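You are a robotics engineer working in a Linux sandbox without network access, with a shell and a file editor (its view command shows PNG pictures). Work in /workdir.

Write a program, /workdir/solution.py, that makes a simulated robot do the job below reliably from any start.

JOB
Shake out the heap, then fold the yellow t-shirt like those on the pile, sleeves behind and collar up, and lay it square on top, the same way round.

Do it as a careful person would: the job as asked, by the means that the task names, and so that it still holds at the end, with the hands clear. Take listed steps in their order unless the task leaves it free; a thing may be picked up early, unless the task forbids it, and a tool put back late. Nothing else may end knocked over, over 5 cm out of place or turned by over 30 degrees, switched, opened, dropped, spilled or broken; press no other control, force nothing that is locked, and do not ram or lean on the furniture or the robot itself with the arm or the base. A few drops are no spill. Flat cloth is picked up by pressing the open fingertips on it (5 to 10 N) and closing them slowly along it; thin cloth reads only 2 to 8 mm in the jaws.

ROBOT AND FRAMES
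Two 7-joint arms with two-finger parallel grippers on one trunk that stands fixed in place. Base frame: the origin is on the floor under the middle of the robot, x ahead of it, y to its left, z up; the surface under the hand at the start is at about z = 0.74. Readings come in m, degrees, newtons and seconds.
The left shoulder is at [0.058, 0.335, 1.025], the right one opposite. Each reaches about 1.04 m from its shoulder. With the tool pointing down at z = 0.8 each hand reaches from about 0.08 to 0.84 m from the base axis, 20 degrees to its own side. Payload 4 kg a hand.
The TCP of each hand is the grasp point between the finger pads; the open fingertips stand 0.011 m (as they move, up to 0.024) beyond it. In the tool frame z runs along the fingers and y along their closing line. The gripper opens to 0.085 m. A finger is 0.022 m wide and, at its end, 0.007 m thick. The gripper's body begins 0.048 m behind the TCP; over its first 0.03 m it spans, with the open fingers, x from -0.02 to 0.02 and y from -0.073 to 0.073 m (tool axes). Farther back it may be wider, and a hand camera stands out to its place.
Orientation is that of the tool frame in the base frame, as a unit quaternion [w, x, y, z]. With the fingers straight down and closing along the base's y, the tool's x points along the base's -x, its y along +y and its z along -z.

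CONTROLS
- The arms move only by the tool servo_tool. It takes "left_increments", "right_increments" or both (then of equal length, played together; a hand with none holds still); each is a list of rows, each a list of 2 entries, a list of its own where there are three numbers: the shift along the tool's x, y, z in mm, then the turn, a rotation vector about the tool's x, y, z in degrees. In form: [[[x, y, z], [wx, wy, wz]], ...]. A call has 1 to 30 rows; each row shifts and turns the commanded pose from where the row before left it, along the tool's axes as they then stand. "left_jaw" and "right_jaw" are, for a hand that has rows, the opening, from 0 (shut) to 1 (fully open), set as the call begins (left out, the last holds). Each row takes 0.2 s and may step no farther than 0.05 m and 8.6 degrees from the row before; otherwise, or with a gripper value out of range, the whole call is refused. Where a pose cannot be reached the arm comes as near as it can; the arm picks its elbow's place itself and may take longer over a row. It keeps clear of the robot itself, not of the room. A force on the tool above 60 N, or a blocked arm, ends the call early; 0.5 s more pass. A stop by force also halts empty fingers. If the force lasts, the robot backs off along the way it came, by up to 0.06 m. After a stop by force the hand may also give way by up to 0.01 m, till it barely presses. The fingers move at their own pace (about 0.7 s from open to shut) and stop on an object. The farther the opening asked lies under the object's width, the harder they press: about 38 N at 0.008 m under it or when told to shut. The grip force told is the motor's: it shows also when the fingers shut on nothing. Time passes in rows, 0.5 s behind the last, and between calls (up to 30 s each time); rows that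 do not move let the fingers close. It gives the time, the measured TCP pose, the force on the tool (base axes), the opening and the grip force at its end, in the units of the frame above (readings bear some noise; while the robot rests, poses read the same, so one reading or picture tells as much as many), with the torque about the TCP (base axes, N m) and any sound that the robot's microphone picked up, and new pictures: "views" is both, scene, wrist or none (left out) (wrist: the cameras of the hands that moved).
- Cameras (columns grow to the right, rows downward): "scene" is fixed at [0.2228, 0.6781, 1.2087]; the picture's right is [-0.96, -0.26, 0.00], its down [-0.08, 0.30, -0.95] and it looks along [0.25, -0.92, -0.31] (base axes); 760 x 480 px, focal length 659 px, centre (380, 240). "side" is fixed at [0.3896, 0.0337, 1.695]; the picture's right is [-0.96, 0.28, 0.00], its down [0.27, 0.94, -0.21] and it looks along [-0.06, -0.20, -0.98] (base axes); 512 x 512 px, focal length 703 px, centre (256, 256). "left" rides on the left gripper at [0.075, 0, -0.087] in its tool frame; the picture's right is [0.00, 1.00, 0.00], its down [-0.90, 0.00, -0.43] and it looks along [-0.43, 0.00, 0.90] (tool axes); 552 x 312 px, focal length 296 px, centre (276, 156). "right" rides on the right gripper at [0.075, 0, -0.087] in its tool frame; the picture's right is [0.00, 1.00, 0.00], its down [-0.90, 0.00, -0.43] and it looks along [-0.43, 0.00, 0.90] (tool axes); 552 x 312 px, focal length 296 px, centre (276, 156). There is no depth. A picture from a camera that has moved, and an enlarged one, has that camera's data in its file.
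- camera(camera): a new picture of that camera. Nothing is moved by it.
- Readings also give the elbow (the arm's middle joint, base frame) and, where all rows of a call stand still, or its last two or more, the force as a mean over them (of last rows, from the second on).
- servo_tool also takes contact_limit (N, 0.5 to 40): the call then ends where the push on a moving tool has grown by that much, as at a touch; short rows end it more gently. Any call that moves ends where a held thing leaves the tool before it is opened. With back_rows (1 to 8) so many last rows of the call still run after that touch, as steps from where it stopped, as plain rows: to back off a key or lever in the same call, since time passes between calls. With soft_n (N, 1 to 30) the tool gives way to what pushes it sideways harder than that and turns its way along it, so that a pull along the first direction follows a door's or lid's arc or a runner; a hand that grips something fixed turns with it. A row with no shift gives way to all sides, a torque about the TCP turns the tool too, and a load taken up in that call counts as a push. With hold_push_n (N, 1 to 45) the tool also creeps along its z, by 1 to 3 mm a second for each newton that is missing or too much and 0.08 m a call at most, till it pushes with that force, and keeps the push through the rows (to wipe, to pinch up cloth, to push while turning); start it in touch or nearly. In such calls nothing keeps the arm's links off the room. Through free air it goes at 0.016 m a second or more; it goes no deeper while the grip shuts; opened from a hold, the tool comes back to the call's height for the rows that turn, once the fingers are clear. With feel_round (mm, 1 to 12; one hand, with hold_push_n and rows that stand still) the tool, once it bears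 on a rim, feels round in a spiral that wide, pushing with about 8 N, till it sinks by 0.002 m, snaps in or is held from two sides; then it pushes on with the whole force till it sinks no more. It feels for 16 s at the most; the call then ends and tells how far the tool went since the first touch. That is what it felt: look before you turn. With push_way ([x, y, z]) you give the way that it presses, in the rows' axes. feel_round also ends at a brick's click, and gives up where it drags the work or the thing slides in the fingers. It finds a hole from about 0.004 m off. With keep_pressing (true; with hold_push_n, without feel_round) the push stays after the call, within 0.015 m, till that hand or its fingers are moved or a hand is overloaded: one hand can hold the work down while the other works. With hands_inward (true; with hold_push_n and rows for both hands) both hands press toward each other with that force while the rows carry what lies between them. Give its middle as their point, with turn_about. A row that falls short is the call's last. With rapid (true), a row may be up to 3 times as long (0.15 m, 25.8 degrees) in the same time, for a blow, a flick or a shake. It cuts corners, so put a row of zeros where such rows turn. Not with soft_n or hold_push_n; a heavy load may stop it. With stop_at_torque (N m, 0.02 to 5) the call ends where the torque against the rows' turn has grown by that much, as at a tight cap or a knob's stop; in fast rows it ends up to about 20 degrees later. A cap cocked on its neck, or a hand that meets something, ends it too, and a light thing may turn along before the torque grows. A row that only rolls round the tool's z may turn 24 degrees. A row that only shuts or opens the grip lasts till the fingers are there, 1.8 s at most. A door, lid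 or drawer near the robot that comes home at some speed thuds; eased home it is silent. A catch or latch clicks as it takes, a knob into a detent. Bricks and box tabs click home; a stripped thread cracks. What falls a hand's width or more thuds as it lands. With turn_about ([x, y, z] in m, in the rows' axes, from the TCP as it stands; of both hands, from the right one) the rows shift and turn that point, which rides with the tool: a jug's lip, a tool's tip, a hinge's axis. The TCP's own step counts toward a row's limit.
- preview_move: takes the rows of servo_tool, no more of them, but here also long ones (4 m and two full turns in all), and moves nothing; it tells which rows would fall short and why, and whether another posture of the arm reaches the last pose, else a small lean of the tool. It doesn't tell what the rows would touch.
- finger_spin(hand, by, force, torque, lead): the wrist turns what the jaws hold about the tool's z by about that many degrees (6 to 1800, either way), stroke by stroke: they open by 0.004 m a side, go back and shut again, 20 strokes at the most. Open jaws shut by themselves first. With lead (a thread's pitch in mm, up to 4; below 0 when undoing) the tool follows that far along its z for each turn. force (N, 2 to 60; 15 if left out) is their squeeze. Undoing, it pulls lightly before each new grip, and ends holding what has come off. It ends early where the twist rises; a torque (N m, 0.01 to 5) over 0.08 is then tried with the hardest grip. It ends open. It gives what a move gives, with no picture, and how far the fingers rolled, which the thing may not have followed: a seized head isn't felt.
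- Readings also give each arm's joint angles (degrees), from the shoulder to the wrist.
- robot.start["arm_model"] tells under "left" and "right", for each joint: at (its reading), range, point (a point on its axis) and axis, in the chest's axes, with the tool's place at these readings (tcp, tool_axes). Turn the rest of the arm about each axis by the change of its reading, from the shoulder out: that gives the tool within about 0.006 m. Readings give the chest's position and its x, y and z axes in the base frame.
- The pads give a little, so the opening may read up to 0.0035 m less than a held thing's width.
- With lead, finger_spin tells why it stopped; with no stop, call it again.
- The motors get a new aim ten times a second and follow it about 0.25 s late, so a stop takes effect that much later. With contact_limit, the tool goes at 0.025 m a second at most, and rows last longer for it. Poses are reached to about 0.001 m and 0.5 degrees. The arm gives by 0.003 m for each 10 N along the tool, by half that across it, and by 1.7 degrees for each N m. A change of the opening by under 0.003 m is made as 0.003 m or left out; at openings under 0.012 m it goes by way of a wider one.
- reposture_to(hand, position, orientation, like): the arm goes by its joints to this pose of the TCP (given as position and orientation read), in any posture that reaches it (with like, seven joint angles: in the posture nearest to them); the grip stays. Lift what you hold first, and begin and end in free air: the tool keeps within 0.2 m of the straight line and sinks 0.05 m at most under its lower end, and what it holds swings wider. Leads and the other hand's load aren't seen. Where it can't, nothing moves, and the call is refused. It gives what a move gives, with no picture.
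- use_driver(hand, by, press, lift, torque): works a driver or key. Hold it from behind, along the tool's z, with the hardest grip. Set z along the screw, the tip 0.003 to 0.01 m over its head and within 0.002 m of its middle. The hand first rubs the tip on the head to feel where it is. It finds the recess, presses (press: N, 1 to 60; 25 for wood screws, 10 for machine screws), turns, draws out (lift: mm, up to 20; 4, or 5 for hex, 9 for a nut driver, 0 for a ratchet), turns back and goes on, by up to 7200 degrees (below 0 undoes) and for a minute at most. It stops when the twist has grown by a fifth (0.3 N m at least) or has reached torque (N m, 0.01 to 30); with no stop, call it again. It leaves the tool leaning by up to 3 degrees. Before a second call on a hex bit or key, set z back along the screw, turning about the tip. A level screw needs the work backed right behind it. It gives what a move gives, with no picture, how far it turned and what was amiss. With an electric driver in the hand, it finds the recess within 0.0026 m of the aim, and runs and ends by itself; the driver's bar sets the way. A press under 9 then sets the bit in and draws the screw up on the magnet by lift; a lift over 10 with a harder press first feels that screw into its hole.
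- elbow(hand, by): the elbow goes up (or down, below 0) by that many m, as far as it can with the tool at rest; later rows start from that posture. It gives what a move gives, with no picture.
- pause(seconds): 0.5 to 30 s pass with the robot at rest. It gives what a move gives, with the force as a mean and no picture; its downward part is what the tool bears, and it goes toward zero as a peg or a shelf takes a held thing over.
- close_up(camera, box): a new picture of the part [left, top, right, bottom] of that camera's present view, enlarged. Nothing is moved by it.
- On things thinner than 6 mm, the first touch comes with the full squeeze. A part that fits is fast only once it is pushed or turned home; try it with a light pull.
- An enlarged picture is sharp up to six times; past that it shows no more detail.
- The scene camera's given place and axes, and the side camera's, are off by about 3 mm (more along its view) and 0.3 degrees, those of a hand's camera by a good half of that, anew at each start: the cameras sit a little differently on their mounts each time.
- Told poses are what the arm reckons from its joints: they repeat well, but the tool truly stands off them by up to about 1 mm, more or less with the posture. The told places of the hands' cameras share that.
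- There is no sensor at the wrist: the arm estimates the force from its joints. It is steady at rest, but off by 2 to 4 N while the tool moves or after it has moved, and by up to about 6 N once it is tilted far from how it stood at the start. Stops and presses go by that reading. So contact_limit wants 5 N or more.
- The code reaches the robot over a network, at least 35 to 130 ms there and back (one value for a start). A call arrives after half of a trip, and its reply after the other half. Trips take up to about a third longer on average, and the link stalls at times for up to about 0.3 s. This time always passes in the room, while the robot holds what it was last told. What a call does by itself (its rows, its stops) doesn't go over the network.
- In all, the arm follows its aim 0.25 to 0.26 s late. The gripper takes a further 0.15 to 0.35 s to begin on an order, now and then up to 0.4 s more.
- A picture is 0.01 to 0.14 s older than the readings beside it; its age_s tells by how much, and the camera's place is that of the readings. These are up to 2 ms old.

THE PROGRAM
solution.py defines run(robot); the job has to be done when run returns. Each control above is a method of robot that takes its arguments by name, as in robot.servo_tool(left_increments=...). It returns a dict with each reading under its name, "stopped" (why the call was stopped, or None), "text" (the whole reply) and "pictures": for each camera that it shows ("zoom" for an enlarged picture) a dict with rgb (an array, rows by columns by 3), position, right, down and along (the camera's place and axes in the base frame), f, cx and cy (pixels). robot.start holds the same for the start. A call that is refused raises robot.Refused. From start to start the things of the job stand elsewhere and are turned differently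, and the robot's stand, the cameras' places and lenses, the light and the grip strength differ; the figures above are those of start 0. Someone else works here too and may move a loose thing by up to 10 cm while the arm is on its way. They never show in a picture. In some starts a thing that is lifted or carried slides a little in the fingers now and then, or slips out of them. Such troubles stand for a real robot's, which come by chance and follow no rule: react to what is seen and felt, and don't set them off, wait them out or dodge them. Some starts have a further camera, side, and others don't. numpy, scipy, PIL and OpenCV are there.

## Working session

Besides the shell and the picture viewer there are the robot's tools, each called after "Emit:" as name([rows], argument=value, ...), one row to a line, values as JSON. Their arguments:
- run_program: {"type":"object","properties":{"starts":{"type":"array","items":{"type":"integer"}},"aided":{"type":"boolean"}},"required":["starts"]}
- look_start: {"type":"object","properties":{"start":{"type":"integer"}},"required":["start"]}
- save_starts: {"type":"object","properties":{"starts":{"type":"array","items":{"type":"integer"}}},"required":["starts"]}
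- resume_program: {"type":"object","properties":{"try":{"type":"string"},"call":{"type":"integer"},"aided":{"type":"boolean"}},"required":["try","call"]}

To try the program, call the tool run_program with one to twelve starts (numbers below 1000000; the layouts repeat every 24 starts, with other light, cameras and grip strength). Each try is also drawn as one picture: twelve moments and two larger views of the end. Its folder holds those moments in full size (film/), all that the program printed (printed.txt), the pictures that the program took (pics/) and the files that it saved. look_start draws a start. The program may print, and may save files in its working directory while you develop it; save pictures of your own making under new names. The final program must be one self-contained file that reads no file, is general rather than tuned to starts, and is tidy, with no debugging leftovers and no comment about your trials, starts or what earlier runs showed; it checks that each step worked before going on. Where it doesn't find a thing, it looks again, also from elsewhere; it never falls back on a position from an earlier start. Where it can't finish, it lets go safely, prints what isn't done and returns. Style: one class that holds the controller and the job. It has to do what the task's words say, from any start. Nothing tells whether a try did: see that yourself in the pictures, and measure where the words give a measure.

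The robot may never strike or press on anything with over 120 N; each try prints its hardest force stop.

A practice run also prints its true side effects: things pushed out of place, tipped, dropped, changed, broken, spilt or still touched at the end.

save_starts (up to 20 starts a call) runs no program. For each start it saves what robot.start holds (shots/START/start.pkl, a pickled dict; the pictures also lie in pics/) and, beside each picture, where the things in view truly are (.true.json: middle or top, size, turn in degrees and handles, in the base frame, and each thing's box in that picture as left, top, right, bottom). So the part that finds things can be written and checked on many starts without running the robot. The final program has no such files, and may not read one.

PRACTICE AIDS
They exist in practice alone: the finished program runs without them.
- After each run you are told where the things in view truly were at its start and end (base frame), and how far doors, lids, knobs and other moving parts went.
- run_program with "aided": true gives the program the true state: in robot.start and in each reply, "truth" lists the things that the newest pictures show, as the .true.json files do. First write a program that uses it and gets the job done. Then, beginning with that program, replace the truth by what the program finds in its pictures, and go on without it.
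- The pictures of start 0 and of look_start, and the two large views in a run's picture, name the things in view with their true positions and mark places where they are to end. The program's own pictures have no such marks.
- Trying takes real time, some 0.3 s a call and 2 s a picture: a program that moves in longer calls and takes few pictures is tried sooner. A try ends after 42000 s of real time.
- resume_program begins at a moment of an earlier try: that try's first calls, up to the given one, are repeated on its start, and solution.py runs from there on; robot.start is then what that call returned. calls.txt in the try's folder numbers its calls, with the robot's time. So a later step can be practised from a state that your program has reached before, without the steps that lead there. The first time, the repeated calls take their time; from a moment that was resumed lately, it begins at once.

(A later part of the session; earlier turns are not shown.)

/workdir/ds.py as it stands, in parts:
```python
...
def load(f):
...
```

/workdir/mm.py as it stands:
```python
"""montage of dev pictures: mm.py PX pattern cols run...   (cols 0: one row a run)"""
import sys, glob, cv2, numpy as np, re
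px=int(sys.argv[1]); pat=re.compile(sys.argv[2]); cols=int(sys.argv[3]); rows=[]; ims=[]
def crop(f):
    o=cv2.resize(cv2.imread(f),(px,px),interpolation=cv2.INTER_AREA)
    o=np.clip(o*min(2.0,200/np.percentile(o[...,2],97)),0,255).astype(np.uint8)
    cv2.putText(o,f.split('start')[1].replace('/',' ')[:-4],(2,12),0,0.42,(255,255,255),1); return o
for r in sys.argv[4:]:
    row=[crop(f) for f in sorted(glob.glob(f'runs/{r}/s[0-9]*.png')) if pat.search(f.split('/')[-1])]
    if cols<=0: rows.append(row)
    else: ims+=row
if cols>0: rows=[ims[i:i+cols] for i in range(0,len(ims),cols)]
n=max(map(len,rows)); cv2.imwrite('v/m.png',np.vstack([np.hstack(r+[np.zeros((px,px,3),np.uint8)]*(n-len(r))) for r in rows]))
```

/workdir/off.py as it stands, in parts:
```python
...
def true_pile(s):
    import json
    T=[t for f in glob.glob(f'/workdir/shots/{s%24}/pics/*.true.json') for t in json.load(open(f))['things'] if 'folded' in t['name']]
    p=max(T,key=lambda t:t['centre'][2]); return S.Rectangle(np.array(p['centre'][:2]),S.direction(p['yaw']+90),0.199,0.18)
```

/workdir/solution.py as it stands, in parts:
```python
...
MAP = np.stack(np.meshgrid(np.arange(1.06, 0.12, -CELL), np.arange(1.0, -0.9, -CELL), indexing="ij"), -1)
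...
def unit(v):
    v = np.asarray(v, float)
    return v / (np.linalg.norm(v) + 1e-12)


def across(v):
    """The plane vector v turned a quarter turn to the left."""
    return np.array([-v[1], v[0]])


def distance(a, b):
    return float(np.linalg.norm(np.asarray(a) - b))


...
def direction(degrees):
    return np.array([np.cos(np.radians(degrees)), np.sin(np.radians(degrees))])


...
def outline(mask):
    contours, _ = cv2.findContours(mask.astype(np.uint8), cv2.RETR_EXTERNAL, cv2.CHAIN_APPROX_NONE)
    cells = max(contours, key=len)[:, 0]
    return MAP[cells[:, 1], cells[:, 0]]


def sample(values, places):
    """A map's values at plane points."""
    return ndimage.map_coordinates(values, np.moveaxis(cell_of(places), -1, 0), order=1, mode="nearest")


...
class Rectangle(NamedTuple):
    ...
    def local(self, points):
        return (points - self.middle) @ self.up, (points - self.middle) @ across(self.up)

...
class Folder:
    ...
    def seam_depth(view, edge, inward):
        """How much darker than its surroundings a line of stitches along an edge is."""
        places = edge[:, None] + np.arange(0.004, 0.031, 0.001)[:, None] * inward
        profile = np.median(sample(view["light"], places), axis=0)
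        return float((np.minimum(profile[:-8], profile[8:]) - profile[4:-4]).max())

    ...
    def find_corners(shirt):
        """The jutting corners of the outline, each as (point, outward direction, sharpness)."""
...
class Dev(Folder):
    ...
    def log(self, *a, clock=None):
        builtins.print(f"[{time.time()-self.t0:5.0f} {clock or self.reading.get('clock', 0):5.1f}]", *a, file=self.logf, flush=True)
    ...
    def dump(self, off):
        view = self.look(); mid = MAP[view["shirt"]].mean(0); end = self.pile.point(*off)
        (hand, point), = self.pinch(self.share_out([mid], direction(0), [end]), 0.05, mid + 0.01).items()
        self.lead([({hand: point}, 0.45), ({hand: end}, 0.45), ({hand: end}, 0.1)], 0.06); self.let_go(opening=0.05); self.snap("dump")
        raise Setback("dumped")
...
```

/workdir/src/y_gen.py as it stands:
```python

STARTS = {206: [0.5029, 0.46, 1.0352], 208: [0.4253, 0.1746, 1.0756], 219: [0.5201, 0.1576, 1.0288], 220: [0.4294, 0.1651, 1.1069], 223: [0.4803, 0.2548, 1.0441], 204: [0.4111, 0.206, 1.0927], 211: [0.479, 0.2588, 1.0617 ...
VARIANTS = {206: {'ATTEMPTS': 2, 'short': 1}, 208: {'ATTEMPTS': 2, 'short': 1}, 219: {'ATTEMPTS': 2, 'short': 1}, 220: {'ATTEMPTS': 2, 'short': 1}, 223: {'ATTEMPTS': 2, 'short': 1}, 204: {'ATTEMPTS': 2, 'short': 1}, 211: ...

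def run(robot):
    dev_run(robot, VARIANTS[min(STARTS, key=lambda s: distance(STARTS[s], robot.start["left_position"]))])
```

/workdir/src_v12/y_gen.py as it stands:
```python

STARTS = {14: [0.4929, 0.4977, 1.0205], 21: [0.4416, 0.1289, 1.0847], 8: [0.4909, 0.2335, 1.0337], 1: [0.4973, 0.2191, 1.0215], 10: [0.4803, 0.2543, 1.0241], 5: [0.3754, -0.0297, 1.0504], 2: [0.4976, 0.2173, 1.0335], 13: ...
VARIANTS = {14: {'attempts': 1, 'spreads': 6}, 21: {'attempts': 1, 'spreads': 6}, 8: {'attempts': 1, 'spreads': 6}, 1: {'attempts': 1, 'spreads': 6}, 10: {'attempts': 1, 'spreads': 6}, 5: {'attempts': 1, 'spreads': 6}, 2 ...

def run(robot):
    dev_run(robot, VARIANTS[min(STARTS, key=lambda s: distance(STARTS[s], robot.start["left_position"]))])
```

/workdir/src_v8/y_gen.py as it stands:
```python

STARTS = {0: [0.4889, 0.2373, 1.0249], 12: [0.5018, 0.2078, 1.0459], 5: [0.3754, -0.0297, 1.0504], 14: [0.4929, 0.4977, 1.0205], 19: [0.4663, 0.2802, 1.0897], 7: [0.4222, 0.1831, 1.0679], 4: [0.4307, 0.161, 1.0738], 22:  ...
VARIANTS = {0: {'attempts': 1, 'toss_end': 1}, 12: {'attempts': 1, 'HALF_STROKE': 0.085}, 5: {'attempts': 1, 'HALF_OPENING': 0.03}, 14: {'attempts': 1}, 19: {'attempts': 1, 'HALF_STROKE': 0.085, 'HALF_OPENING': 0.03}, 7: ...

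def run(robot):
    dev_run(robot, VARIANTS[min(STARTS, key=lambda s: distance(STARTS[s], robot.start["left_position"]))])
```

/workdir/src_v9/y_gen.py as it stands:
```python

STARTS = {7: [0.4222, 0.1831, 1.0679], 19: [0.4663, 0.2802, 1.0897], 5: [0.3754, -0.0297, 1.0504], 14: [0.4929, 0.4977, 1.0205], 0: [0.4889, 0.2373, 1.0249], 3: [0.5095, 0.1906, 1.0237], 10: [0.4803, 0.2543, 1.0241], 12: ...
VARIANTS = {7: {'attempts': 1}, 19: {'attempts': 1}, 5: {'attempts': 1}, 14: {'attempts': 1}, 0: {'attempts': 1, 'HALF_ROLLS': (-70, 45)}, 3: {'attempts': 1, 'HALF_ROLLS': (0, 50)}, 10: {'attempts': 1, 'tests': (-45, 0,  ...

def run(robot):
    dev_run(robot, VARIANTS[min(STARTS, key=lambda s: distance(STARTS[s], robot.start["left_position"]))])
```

View /workdir/v/m.png

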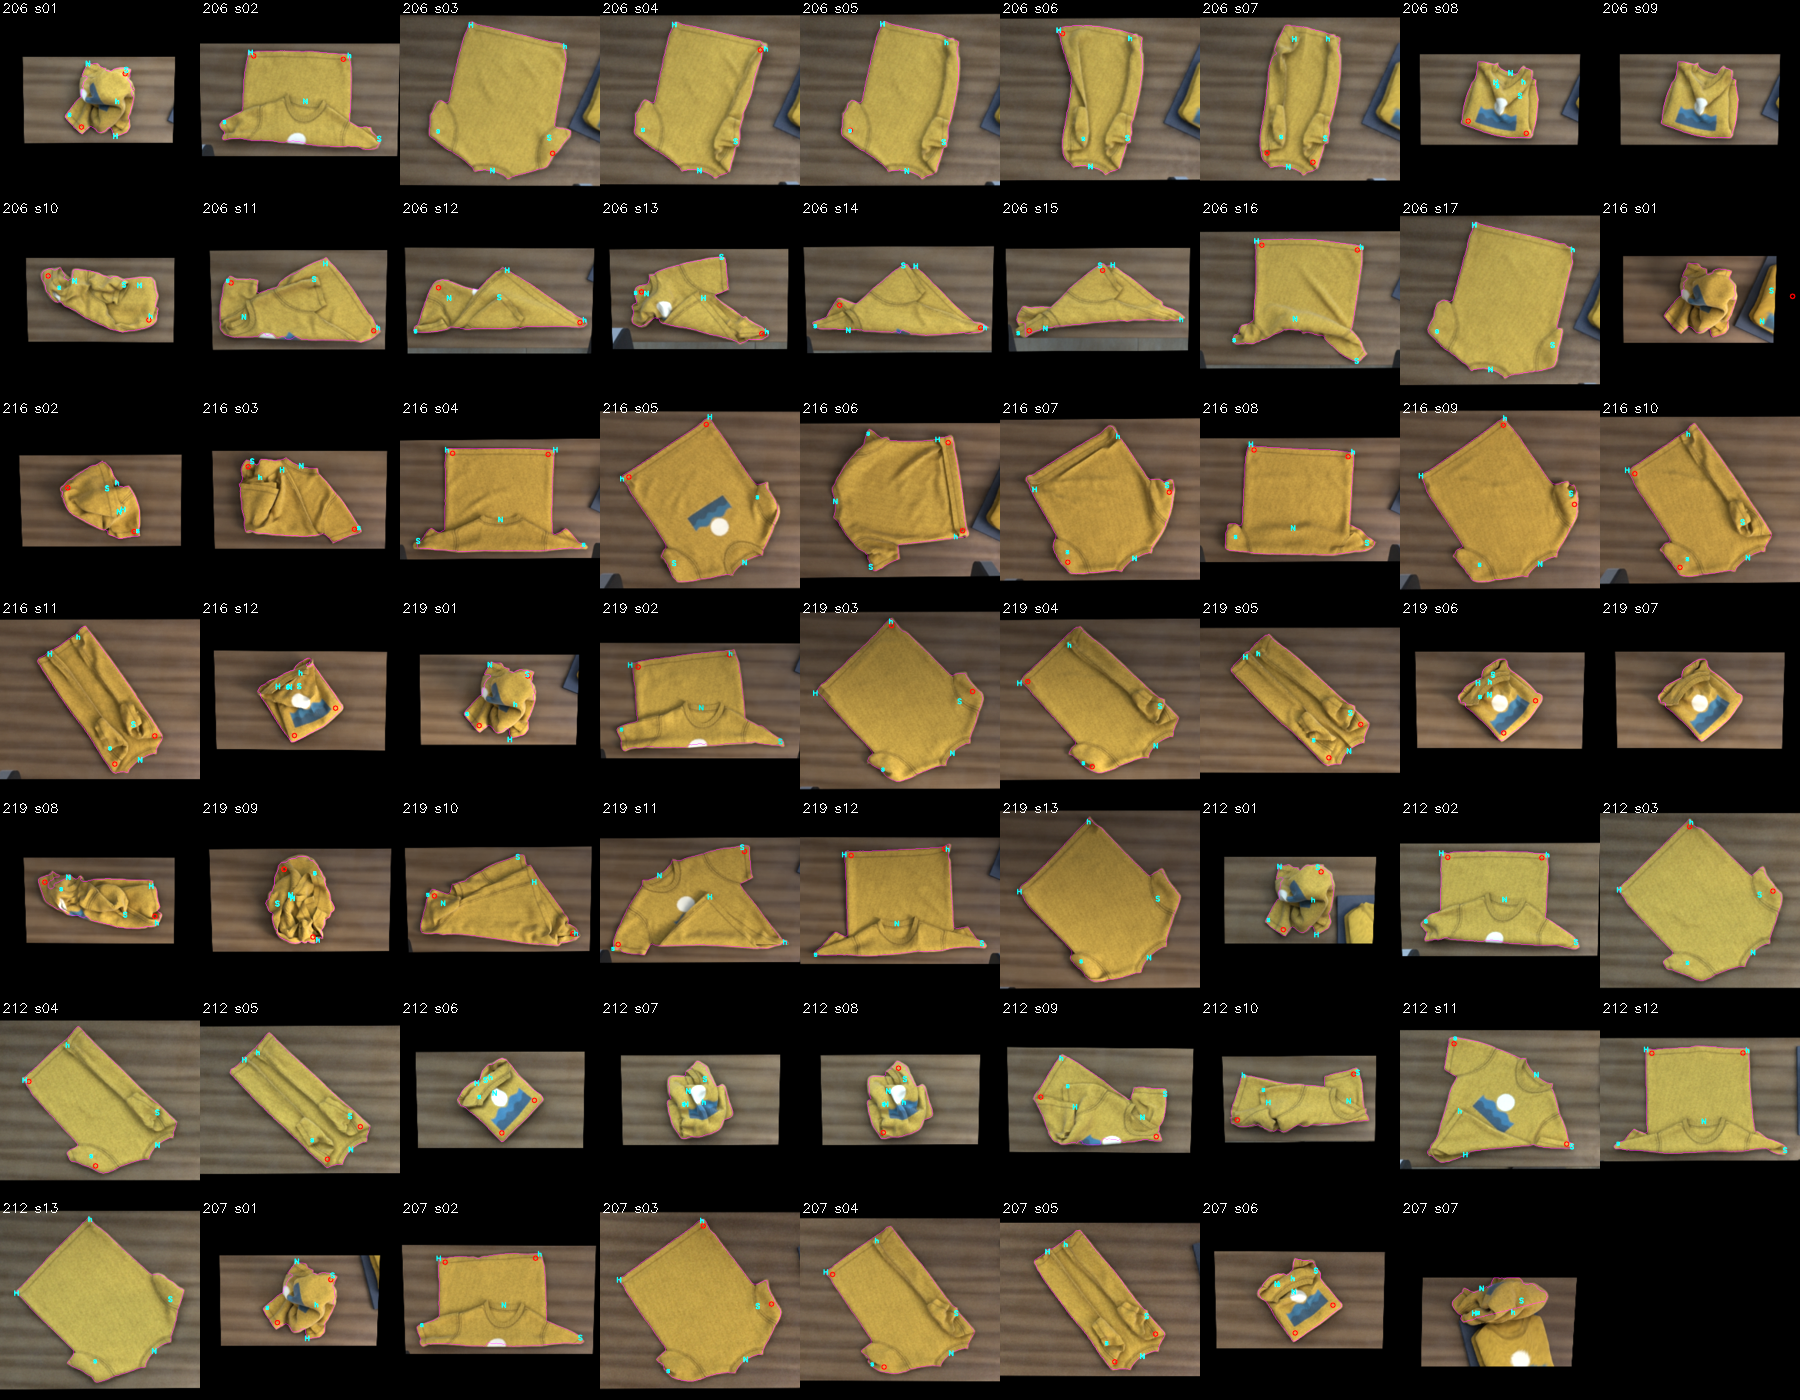

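```bash
cd /workdir; cat eo.py; python3 eo.py '02[02]_*' 2>&1 | tail -40; python3 mm.py 300 '_end' 7 $(cd runs; ls -d 020_* 022_*)
```

```text
"""end offsets against the true top shirt: eo.py glob"""
import sys,glob,re,numpy as np,cv2
import solution as S, off
rows=[]
for g in sys.argv[1:]:
  for d in sorted(glob.glob('runs/'+g)):
    s=int(d.split('start')[1]); T=off.true_pile(s); ends=sorted(glob.glob(d+'/endpic*.npz'),key=lambda f:int(re.findall(r'\d+',f)[-1])); i=0
    for l in open(d+'/log.txt'):
        if 'TRUTH end' in l:
            t=eval(l.split('TRUTH end')[1]); z=dict(np.load(ends[i])); i+=1; P=z['pile']; pile=S.Rectangle(P[:2],P[2:4],P[4],P[5])
            f=S.Folder.__new__(S.Folder); v=f.classify(z,P[6]+.012); m=S.blobs(S.morph(v['yellow'],cv2.MORPH_OPEN,.002),0)[0]; a,b=T.local(S.MAP[m])
            r=[*T.local(pile.middle),np.radians(S.heading(pile.up)-S.heading(T.up))*57.3/1e3,*(T.local(np.array(t['centre'][:2])) if t else (0,0)),*(T.local(np.array(t['neck'][:2])) if t else (0,0)),a.max(),a.min(),b.max(),b.min(),np.ptp(a),np.ptp(b)]
            rows.append(r); print(d[5:].ljust(12),' '.join('%5.0f'%(1e3*x) for x in r), t and {k:v for k,v in t.items() if k in('size',)})
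print(' '*12,' '.join(n.rjust(5) for n in 'pAl pAs pTurn cAl cAs nAl nAs top bot left right len wid'.split())); print('mean'.ljust(12),' '.join('%5.1f'%(1e3*x) for x in np.mean(rows,0))); print('sd'.ljust(12),' '.join('%5.1f'%(1e3*x) for x in np.std(rows,0)))
020_start1       2     2    -1    -9     4    84     7    94   -98    95   -82   192   176 {}
020_start10      4     1     0    -5    -0    96    11   107   -96    99   -99   203   199 {}
020_start11      2     1    -1    -8     5    86     3    95   -97    99   -87   192   186 {}
020_start13      2    -0    -1   -14     6    84     9    94  -103    95   -83   197   179 {}
020_start14      2    -0    -1   -14     7    82     7    92   -95   104   -98   187   202 {}
020_start17      4     2    -1   -15     6    56    23    91   -97   113   -85   188   198 {}
020_start18      4     3    -1   -10     2    97    11   106  -100   105   -81   206   186 {}
020_start2       2     2    -0    -6     3    93    -2    99   -98   105   -89   197   194 {}
020_start21      4     3    -1    -8     5    85    10    96   -96   110   -83   192   193 {}
020_start5       2    -0    -1    -9    -1    85    14    93   -98    96   -94   191   190 {}
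020_start8       3     1     0    -6     7    80    -1    91   -95   110   -98   186   208 {}
020_start9       4    -1    -1   -13     0    86    16   102  -100   105   -88   202   193 {}
022_start204     1     1     0   -12    -9    87    -4    93  -102    89  -104   195   193 {}
022_start206     4     0    -1    -8     2    88     4    97   -95   114  -103   193   217 {}
022_start208     2    -1    -0   -13    -2    83     3    95  -101    85   -98   196   183 {}
022_start211     3     3    -1    -6    -4    91   -12   103   -99    83   -88   202   171 {}
022_start214     1    -1    -0   -14     0    83    10    91  -104   100   -89   195   189 {}
022_start216     4    -1    -0    -1    -5    89   -11   103   -91    92  -107   193   200 {}
022_start219     3    -1    -3   -12     8    83    19    91  -103    99   -83   195   181 {}
022_start220     4     3    -0    -4     2    95     9   105   -95   104   -88   200   191 {}
022_start223     5     1    -1   -10     2    88     3   102   -96    91   -88   198   179 {}
               pAl   pAs pTurn   cAl   cAs   nAl   nAs   top   bot  left right   len   wid
mean           2.9   0.8  -0.7  -9.4   1.8  85.7   6.1  97.2 -98.1  99.7 -91.2 195.3 190.9
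sd             1.1   1.5   0.6   3.7   4.2   8.1   8.7   5.3   3.3   8.5   7.8   5.1  10.7
```

View /workdir/v/m.png

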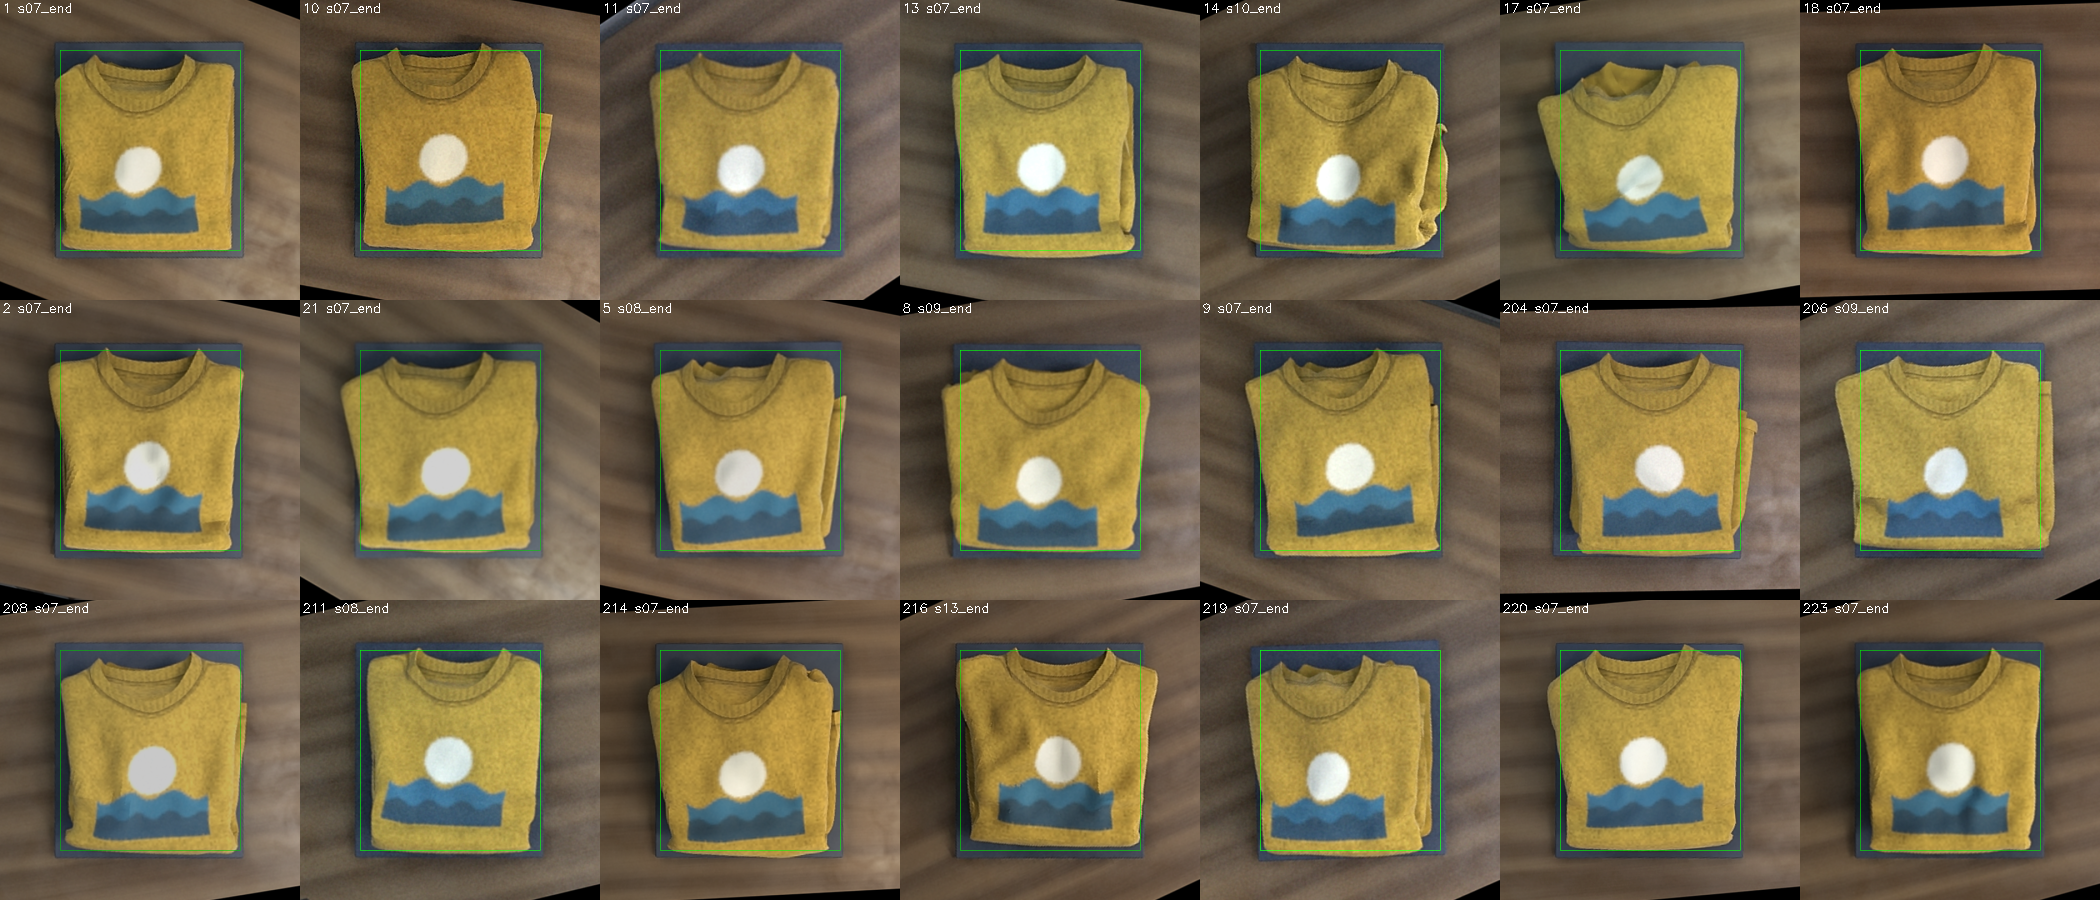

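```bash
cd /workdir; cat > hm.py <<'E'
import sys,glob,re,numpy as np
import solution as S, off
R=S.Rectangle; rows=[]
for g in sys.argv[1:]:
  for d in sorted(glob.glob('runs/'+g)):
    s=int(d.split('start')[1]); T=off.true_pile(s); last=None; flat=strip=pk=None
    for l in open(d+'/log.txt'):
        m=re.search(r'TRUTH (\d+) (.*)',l)
        if m: last=(int(m[1]),eval(m[2]))
        if 'NOTE flat' in l: flat=last
        if 'NOTE side' in l: strip=last
        if 'NOTE packet R' in l:
            pk=last; v=[float(x) for x in re.findall(r'-?\d+\.?\d*',l.split('packet')[1])]; P=R(np.array(v[:2]),S.direction(v[2]),v[3],v[4])
        if 'TRUTH end' in l:
            t=eval(l.split('TRUTH end')[1])
            c=np.array(flat[1]['own_corners'])[:,:2]; n=np.array(flat[1]['neck'][:2]); hm=c[:2].mean(0); F=R(hm,S.unit(n-hm),0,0)
            get=lambda Fr,t: np.array(Fr.local(np.r_[np.array(t['own_corners'])[:,:2],[t['neck'][:2]]])).T*1e3
            f0,f1,f2,f3=get(F,flat[1]),get(F,strip[1]),get(P,pk[1]),get(T,t)
            z=np.load(d+'/s%02d.npz'%strip[0]); a,b=F.local(S.MAP[z['shirt']]); e=[(b[abs(a-x)<.004].max()*1e3,b[abs(a-x)<.004].min()*1e3) for x in (.025,.18,.32)]
            r=[f0[0,1],f0[1,1],f1[0,1],f1[1,1],f1[4,1],*np.ravel(e),f2[0,1],f2[1,1],f3[0,1],f3[1,1],f3[4,1],f3[0,0]-f3[1,0],f2[0,0]-f2[1,0],f1[0,0]-f1[1,0],f0[0,0]-f0[1,0]]
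            rows.append(r); print(d[5:].ljust(12),' '.join('%5.0f'%x for x in r))
  print(' '*12,' '.join(n.rjust(5) for n in 'H0 h0 H1 h1 N1 hemL hemR midL midR shL shR Hp hp He he Ne dAe dAp dA1 dA0'.split())); print('mean'.ljust(12),' '.join('%5.0f'%x for x in np.mean(rows,0))); print('sd'.ljust(12),' '.join('%5.0f'%x for x in np.std(rows,0))); rows=[]
E
python3 hm.py '020_*' '022_*'
```

```text
020_start1    -137   137   -28    30     1    85   -79    87   -82    88   -80    20   -30    11   -22     7    -6     2    -4    -5
020_start10   -133   133   -33    41    -2    81   -79    85   -85    81   -86    19   -31    17   -58    11    10     7    -8    -7
020_start11   -133   133   -22    31     3    78   -72    87   -80    93   -81     8   -20    12   -34     3    13     7    -6   -13
020_start13   -132   132   -35    51     4    96   -73    97   -76    95   -75    32   -36    25   -23     9     4    11    -7   -15
020_start14   -129   129   -44    25    -1    71   -77    92   -99    89   -91    21   -45    46   -51     7    43    17    -1    -8
020_start17   -133   133   -49    37     0    76   -83    89   -86    92   -84    24   -53    37   -38    23    -2    30   -21   -20
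020_start18   -136   136   -37    24     3    67   -83    82   -88    88   -92    15   -44    12   -40    11    28    28   -20   -12
020_start2    -134   134   -38    27     0    67   -88    81   -89    88   -85    18   -23    35   -22    -2    19    20   -20    -7
020_start21   -125   125   -42    34    -3    83   -85    84   -89    83   -88    35   -35    40   -22    10    31    20   -20   -28
020_start5    -139   139   -26    18    11    69   -78    87   -77    99   -70     4   -21    -8   -41    14    -6    12   -11    -5
020_start8    -140   140   -46    37    -2    90   -61    95   -91    94   -93    26   -17    31   -25    -1     4    12   -18   -16
020_start9    -141   141   -39    23     2    72   -87    80   -91    83   -91    31   -14     8   -32    16    -9     4    -6    -2
                H0    h0    H1    h1    N1  hemL  hemR  midL  midR   shL   shR    Hp    hp    He    he    Ne   dAe   dAp   dA1   dA0
mean          -134   134   -37    31     1    78   -79    87   -86    89   -85    21   -31    22   -34     9    11    14   -12   -12
sd               4     4     8     9     4     9     7     5     6     5     7     9    12    15    12     7    16     9     7     7
022_start204  -131   131   -40    13    -9    60   -91    67   -96    64  -102    15   -29     6   -54    -4    12     3    -7    -2
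022_start206  -131   131   -42    50     7    83   -80   102   -88    92   -80    29   -45    53   -77     4     5   -17    18    -8
022_start208  -136   136   -45    43    -3    81   -86    80   -93    77   -93    35   -30     4   -43     3    -7    10   -20    -4
022_start211  -127   127   -43    35     0    50   -97    69   -92    73   -89    11   -32     8   -34   -12     9     2    -3    -5
022_start214  -133   133   -20    47     2    71   -74    83   -79    91   -80     9   -17    -5   -22    10    20    23   -29   -25
022_start216  -138   138   -46    44    -1    78   -86    85   -85    87   -82    32   -41    32   -39   -11    -5     4    -5     6
022_start219  -141   141     3    34    14    90   -54   100   -58   106   -58    14   -12     2   -21    19    19    21   -20   -13
022_start220  -138   138   -32    49     0    74   -83    82   -91    83   -98     0   -32     8   -21     9     7    13   -22   -15
022_start223  -137   137   -20    33    -1    76   -70    86   -75    90   -77    24   -23    21   -12     3    19    18   -17   -10
                H0    h0    H1    h1    N1  hemL  hemR  midL  midR   shL   shR    Hp    hp    He    he    Ne   dAe   dAp   dA1   dA0
mean          -135   135   -32    39     1    74   -80    84   -84    85   -84    19   -29    14   -36     2     9     8   -11    -9
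sd               4     4    16    11     6    11    12    11    11    12    12    11    10    17    19    10     9    12    14     8
```

```bash
cd /workdir; sh mk.sh src/y_gen.py; cat > cs.py <<'E'
"""looks without a hem, with truth"""
import glob,re,numpy as np,cv2,os,pickle
import solution as S
out=[]
for d in sorted(glob.glob('runs/0*')):
    if not os.path.exists(d+'/log.txt'): continue
    last=None; held=None; n=0
    for l in open(d+'/log.txt'):
        m=re.search(r'TRUTH (\d+) (.*)',l)
        if m:
            try: last=(int(m[1]),eval(m[2]))
            except Exception: last=None
        if 'NOTE span' in l: held=float(l.split()[-1])
        if 'PRINT' in l or 'cleared' in l: held=None
        if 'NOTE hem None' in l and last and last[0]>1 and os.path.exists(d+'/s%02d.npz'%last[0]):
            out.append((d,last[0],last[1],held))
print(len(out)); pickle.dump(out,open('v/cs.pkl','wb'))
ims=[]
for d,k,t,held in out:
    o=cv2.resize(cv2.imread(d+'/s%02d.png'%k)[70:470],(270,200),interpolation=cv2.INTER_AREA); o=np.clip(o*min(2.0,200/np.percentile(o[...,2],97)),0,255).astype(np.uint8)
    cv2.putText(o,f'{len(ims)} {d[5:]} {k} {held}',(2,12),0,.42,(255,255,255),1); ims.append(o)
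ims+=[np.zeros_like(ims[0])]*(-len(ims)%7); cv2.imwrite('v/m.png',np.vstack([np.hstack(ims[i:i+7]) for i in range(0,len(ims),7)]))
E
python3 cs.py
```

```text
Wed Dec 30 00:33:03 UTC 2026
49
```

View /workdir/v/m.png

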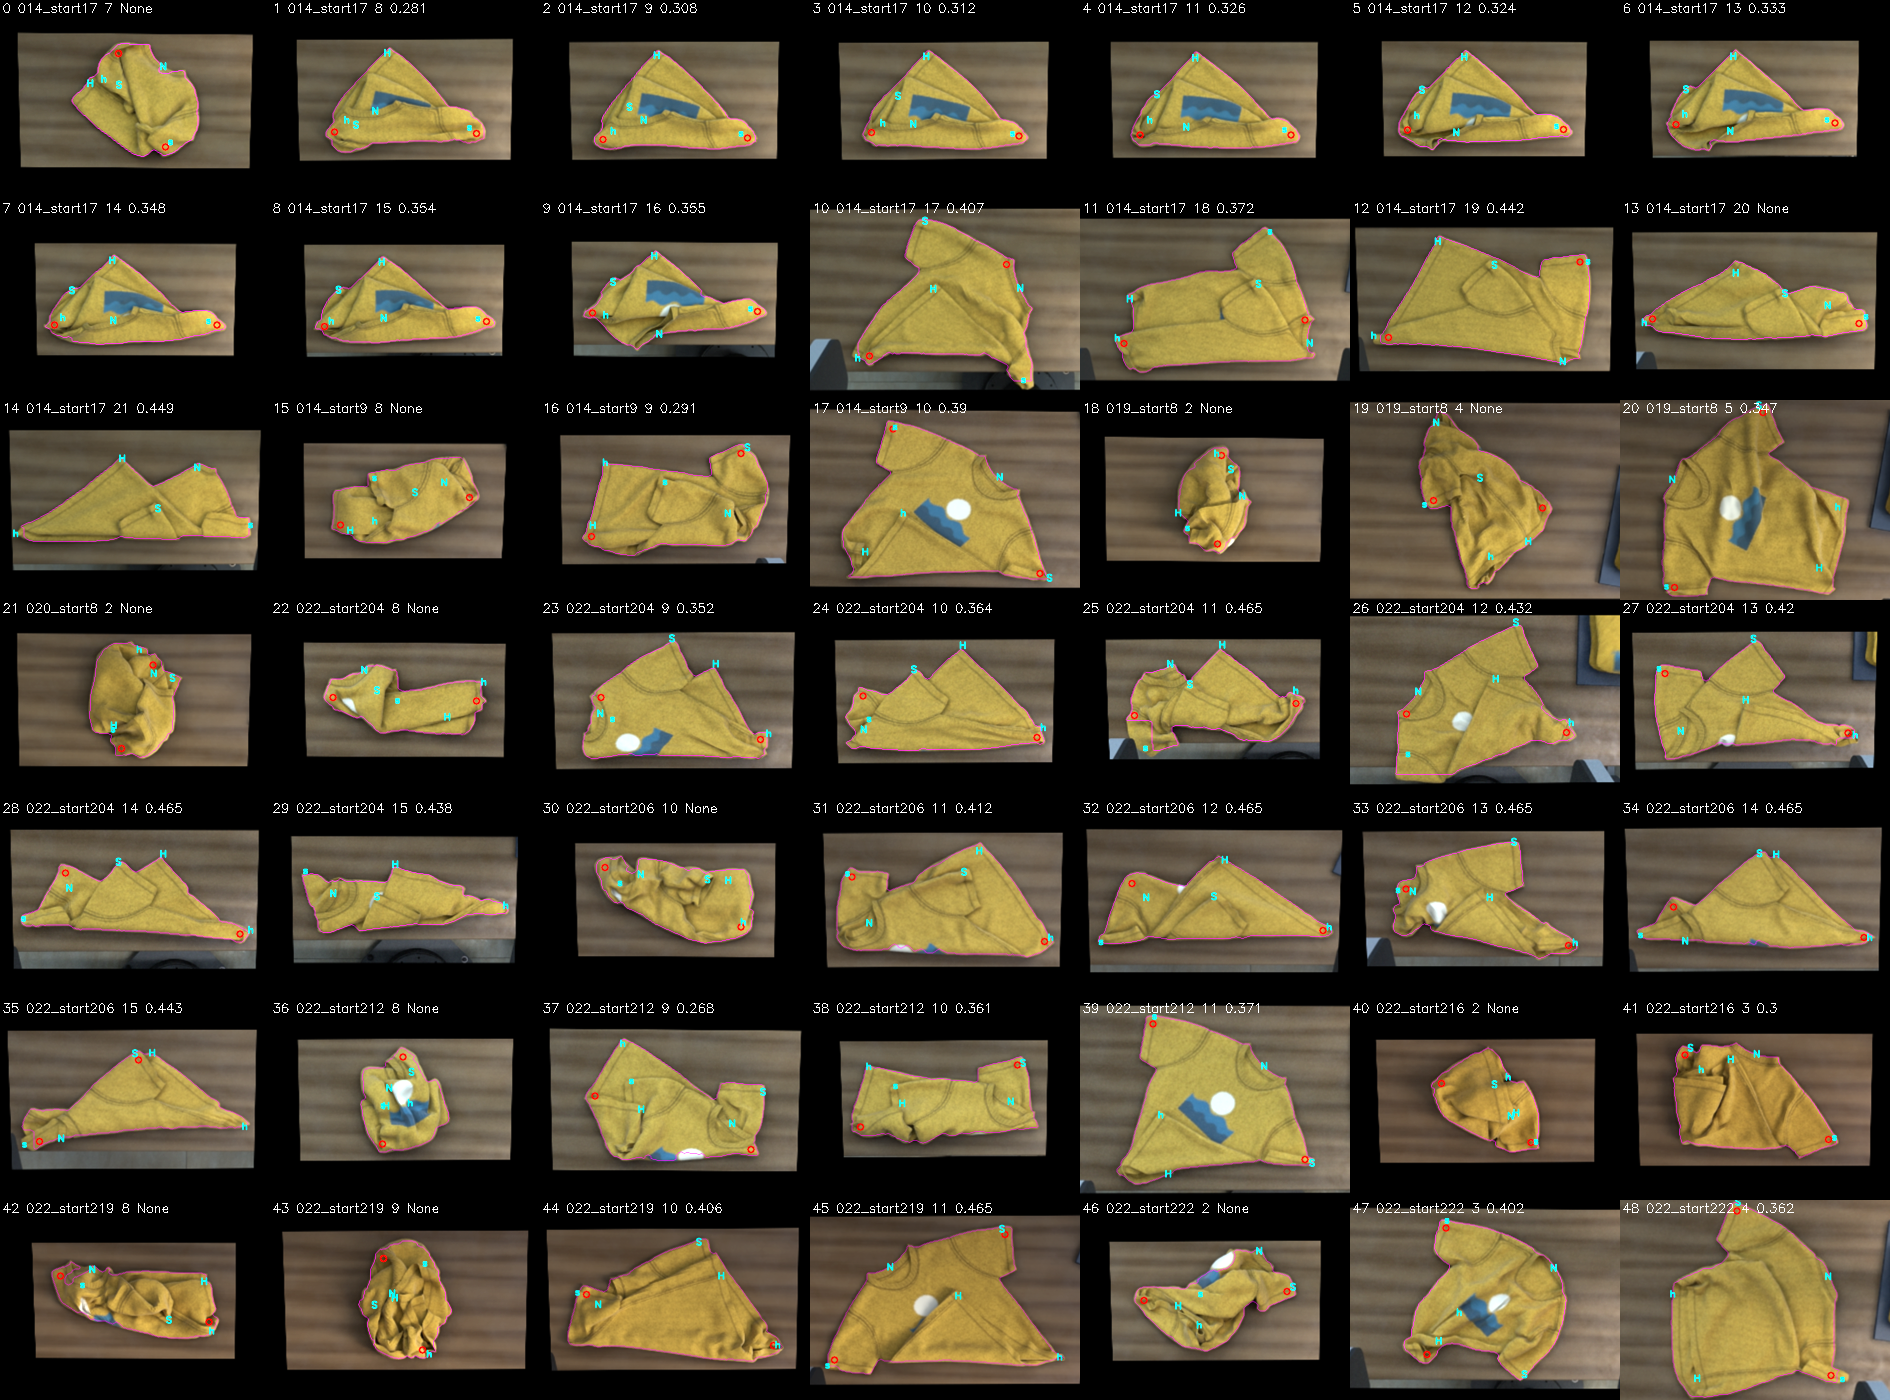

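```bash
cd /workdir; cat > cs2.py <<'E'
import pickle,numpy as np,itertools,glob
import solution as S
F=S.Folder
out=pickle.load(open('v/cs.pkl','rb'))
res=[]
for i,(d,k,t,held) in enumerate(out):
    z=np.load(d+'/s%02d.npz'%k)
    if 'light' not in z or z['light'].std()==0: continue
    view={'shirt':z['shirt'],'light':z['light'].astype(float)}
    if len(np.unique(view['light']))<5: continue
    rim=S.outline(view['shirt']); cs=F.find_corners(view['shirt']); T=np.array(t['own_corners'])[:,:2]
    idx=[int(np.argmin(np.linalg.norm(rim-c[0],axis=1))) for c in cs]
    for a,b in itertools.permutations(range(len(cs)),2):
        edge=np.roll(rim,-idx[a],0)[:(idx[b]-idx[a])%len(rim)]
        L=S.distance(cs[a][0],cs[b][0])
        if not .13<L<.32: continue
        u=S.unit(cs[b][0]-cs[a][0]); dev=abs((edge-cs[a][0])@S.across(u)).max()
        if dev>.03: continue
        inward=S.across(u)
        if S.sample(view['shirt'].astype(float),(edge+.01*inward)).mean()<.5: print('other way'); inward=-inward
        n=len(edge); e=edge[n//8:-n//8]
        seam=F.seam_depth(view,e,inward)
        err=min(max(S.distance(cs[a][0],T[p]),S.distance(cs[b][0],T[1-p])) for p in (0,1))
        res.append((seam,i,L,dev,err))
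for r in sorted(res,reverse=True): print('seam %.3f look %2d L %.3f dev %.3f err %.3f'%r, 'HEM' if r[4]<.06 else '')
E
python3 cs2.py | head -90
```

```text
seam 0.103 look 16 L 0.155 dev 0.004 err 0.033 HEM
seam 0.099 look 36 L 0.166 dev 0.021 err 0.112 
seam 0.093 look 37 L 0.134 dev 0.003 err 0.113 
seam 0.092 look  5 L 0.209 dev 0.023 err 0.049 HEM
seam 0.090 look 25 L 0.196 dev 0.019 err 0.027 HEM
seam 0.089 look 12 L 0.239 dev 0.006 err 0.018 HEM
seam 0.084 look 24 L 0.247 dev 0.016 err 0.030 HEM
seam 0.082 look 31 L 0.245 dev 0.009 err 0.015 HEM
seam 0.082 look 42 L 0.192 dev 0.013 err 0.192 
seam 0.078 look 38 L 0.132 dev 0.010 err 0.112 
seam 0.078 look 14 L 0.241 dev 0.009 err 0.018 HEM
seam 0.077 look 48 L 0.227 dev 0.026 err 0.037 HEM
seam 0.077 look 20 L 0.180 dev 0.005 err 0.053 HEM
seam 0.076 look 14 L 0.248 dev 0.027 err 0.025 HEM
seam 0.076 look  0 L 0.144 dev 0.008 err 0.073 
seam 0.075 look 23 L 0.259 dev 0.020 err 0.094 
seam 0.075 look 23 L 0.165 dev 0.022 err 0.011 HEM
seam 0.074 look 36 L 0.172 dev 0.023 err 0.119 
seam 0.074 look 34 L 0.279 dev 0.013 err 0.030 HEM
seam 0.074 look  4 L 0.212 dev 0.018 err 0.049 HEM
seam 0.074 look 10 L 0.244 dev 0.023 err 0.350 
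seam 0.072 look 42 L 0.226 dev 0.014 err 0.226 
seam 0.063 look 44 L 0.263 dev 0.007 err 0.079 
seam 0.061 look  3 L 0.211 dev 0.015 err 0.045 HEM
seam 0.060 look 35 L 0.263 dev 0.014 err 0.027 HEM
seam 0.054 look 41 L 0.191 dev 0.019 err 0.094 
seam 0.047 look 32 L 0.271 dev 0.006 err 0.012 HEM
seam 0.040 look 28 L 0.230 dev 0.019 err 0.010 HEM
seam 0.039 look 29 L 0.314 dev 0.029 err 0.184 
seam 0.038 look  8 L 0.194 dev 0.021 err 0.035 HEM
seam 0.036 look 41 L 0.148 dev 0.015 err 0.094 
seam 0.035 look 38 L 0.143 dev 0.006 err 0.305 
seam 0.035 look 19 L 0.227 dev 0.021 err 0.081 
seam 0.034 look 33 L 0.137 dev 0.025 err 0.349 
seam 0.033 look  6 L 0.222 dev 0.029 err 0.221 
seam 0.032 look 17 L 0.185 dev 0.004 err 0.329 
seam 0.031 look 29 L 0.137 dev 0.006 err 0.100 
seam 0.031 look  1 L 0.211 dev 0.017 err 0.049 HEM
seam 0.029 look 40 L 0.132 dev 0.016 err 0.082 
seam 0.028 look  7 L 0.197 dev 0.018 err 0.038 HEM
seam 0.027 look  6 L 0.262 dev 0.021 err 0.260 
seam 0.026 look 28 L 0.133 dev 0.016 err 0.400 
seam 0.025 look 41 L 0.309 dev 0.029 err 0.270 
seam 0.025 look 14 L 0.175 dev 0.023 err 0.390 
seam 0.025 look 39 L 0.174 dev 0.008 err 0.290 
seam 0.024 look 41 L 0.191 dev 0.018 err 0.151 
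seam 0.023 look 38 L 0.224 dev 0.028 err 0.170 
seam 0.022 look  7 L 0.264 dev 0.022 err 0.263 
seam 0.022 look 46 L 0.270 dev 0.018 err 0.193 
seam 0.022 look 15 L 0.264 dev 0.020 err 0.213 
seam 0.021 look 42 L 0.305 dev 0.026 err 0.304 
seam 0.021 look 14 L 0.149 dev 0.017 err 0.418 
seam 0.020 look 10 L 0.205 dev 0.014 err 0.302 
seam 0.018 look 12 L 0.205 dev 0.015 err 0.413 
seam 0.018 look 20 L 0.272 dev 0.029 err 0.341 
seam 0.018 look 11 L 0.274 dev 0.026 err 0.386 
seam 0.017 look 39 L 0.211 dev 0.013 err 0.306 
seam 0.017 look 41 L 0.208 dev 0.008 err 0.270 
seam 0.017 look 33 L 0.205 dev 0.011 err 0.229 
seam 0.016 look 13 L 0.218 dev 0.006 err 0.023 HEM
seam 0.016 look 14 L 0.150 dev 0.018 err 0.390 
seam 0.015 look  8 L 0.260 dev 0.024 err 0.258 
seam 0.015 look  0 L 0.138 dev 0.024 err 0.158 
seam 0.015 look 11 L 0.140 dev 0.023 err 0.056 HEM
seam 0.015 look 17 L 0.272 dev 0.028 err 0.316 
seam 0.014 look 17 L 0.292 dev 0.029 err 0.264 
seam 0.014 look 30 L 0.246 dev 0.030 err 0.216 
seam 0.014 look  1 L 0.261 dev 0.019 err 0.258 
seam 0.013 look 30 L 0.211 dev 0.014 err 0.181 
seam 0.013 look 33 L 0.251 dev 0.024 err 0.229 
seam 0.012 look 37 L 0.138 dev 0.009 err 0.293 
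seam 0.012 look  4 L 0.268 dev 0.011 err 0.264 
seam 0.011 look 36 L 0.152 dev 0.023 err 0.093 
seam 0.011 look 19 L 0.193 dev 0.030 err 0.306 
seam 0.011 look  3 L 0.263 dev 0.008 err 0.260 
seam 0.011 look 22 L 0.168 dev 0.006 err 0.136 
seam 0.011 look 29 L 0.183 dev 0.028 err 0.236 
seam 0.010 look  2 L 0.265 dev 0.013 err 0.262 
seam 0.010 look 35 L 0.276 dev 0.023 err 0.298 
seam 0.010 look  5 L 0.267 dev 0.014 err 0.263 
seam 0.009 look 30 L 0.296 dev 0.018 err 0.264 
seam 0.009 look 27 L 0.187 dev 0.018 err 0.381 
seam 0.009 look 19 L 0.294 dev 0.011 err 0.306 
seam 0.009 look 17 L 0.206 dev 0.009 err 0.264 
seam 0.008 look 27 L 0.132 dev 0.027 err 0.273 
seam 0.008 look 23 L 0.197 dev 0.012 err 0.264 
seam 0.007 look 26 L 0.211 dev 0.008 err 0.217 
seam 0.007 look 45 L 0.209 dev 0.008 err 0.276 
seam 0.007 look 31 L 0.152 dev 0.017 err 0.420 
seam 0.006 look  6 L 0.200 dev 0.020 err 0.040 HEM
```

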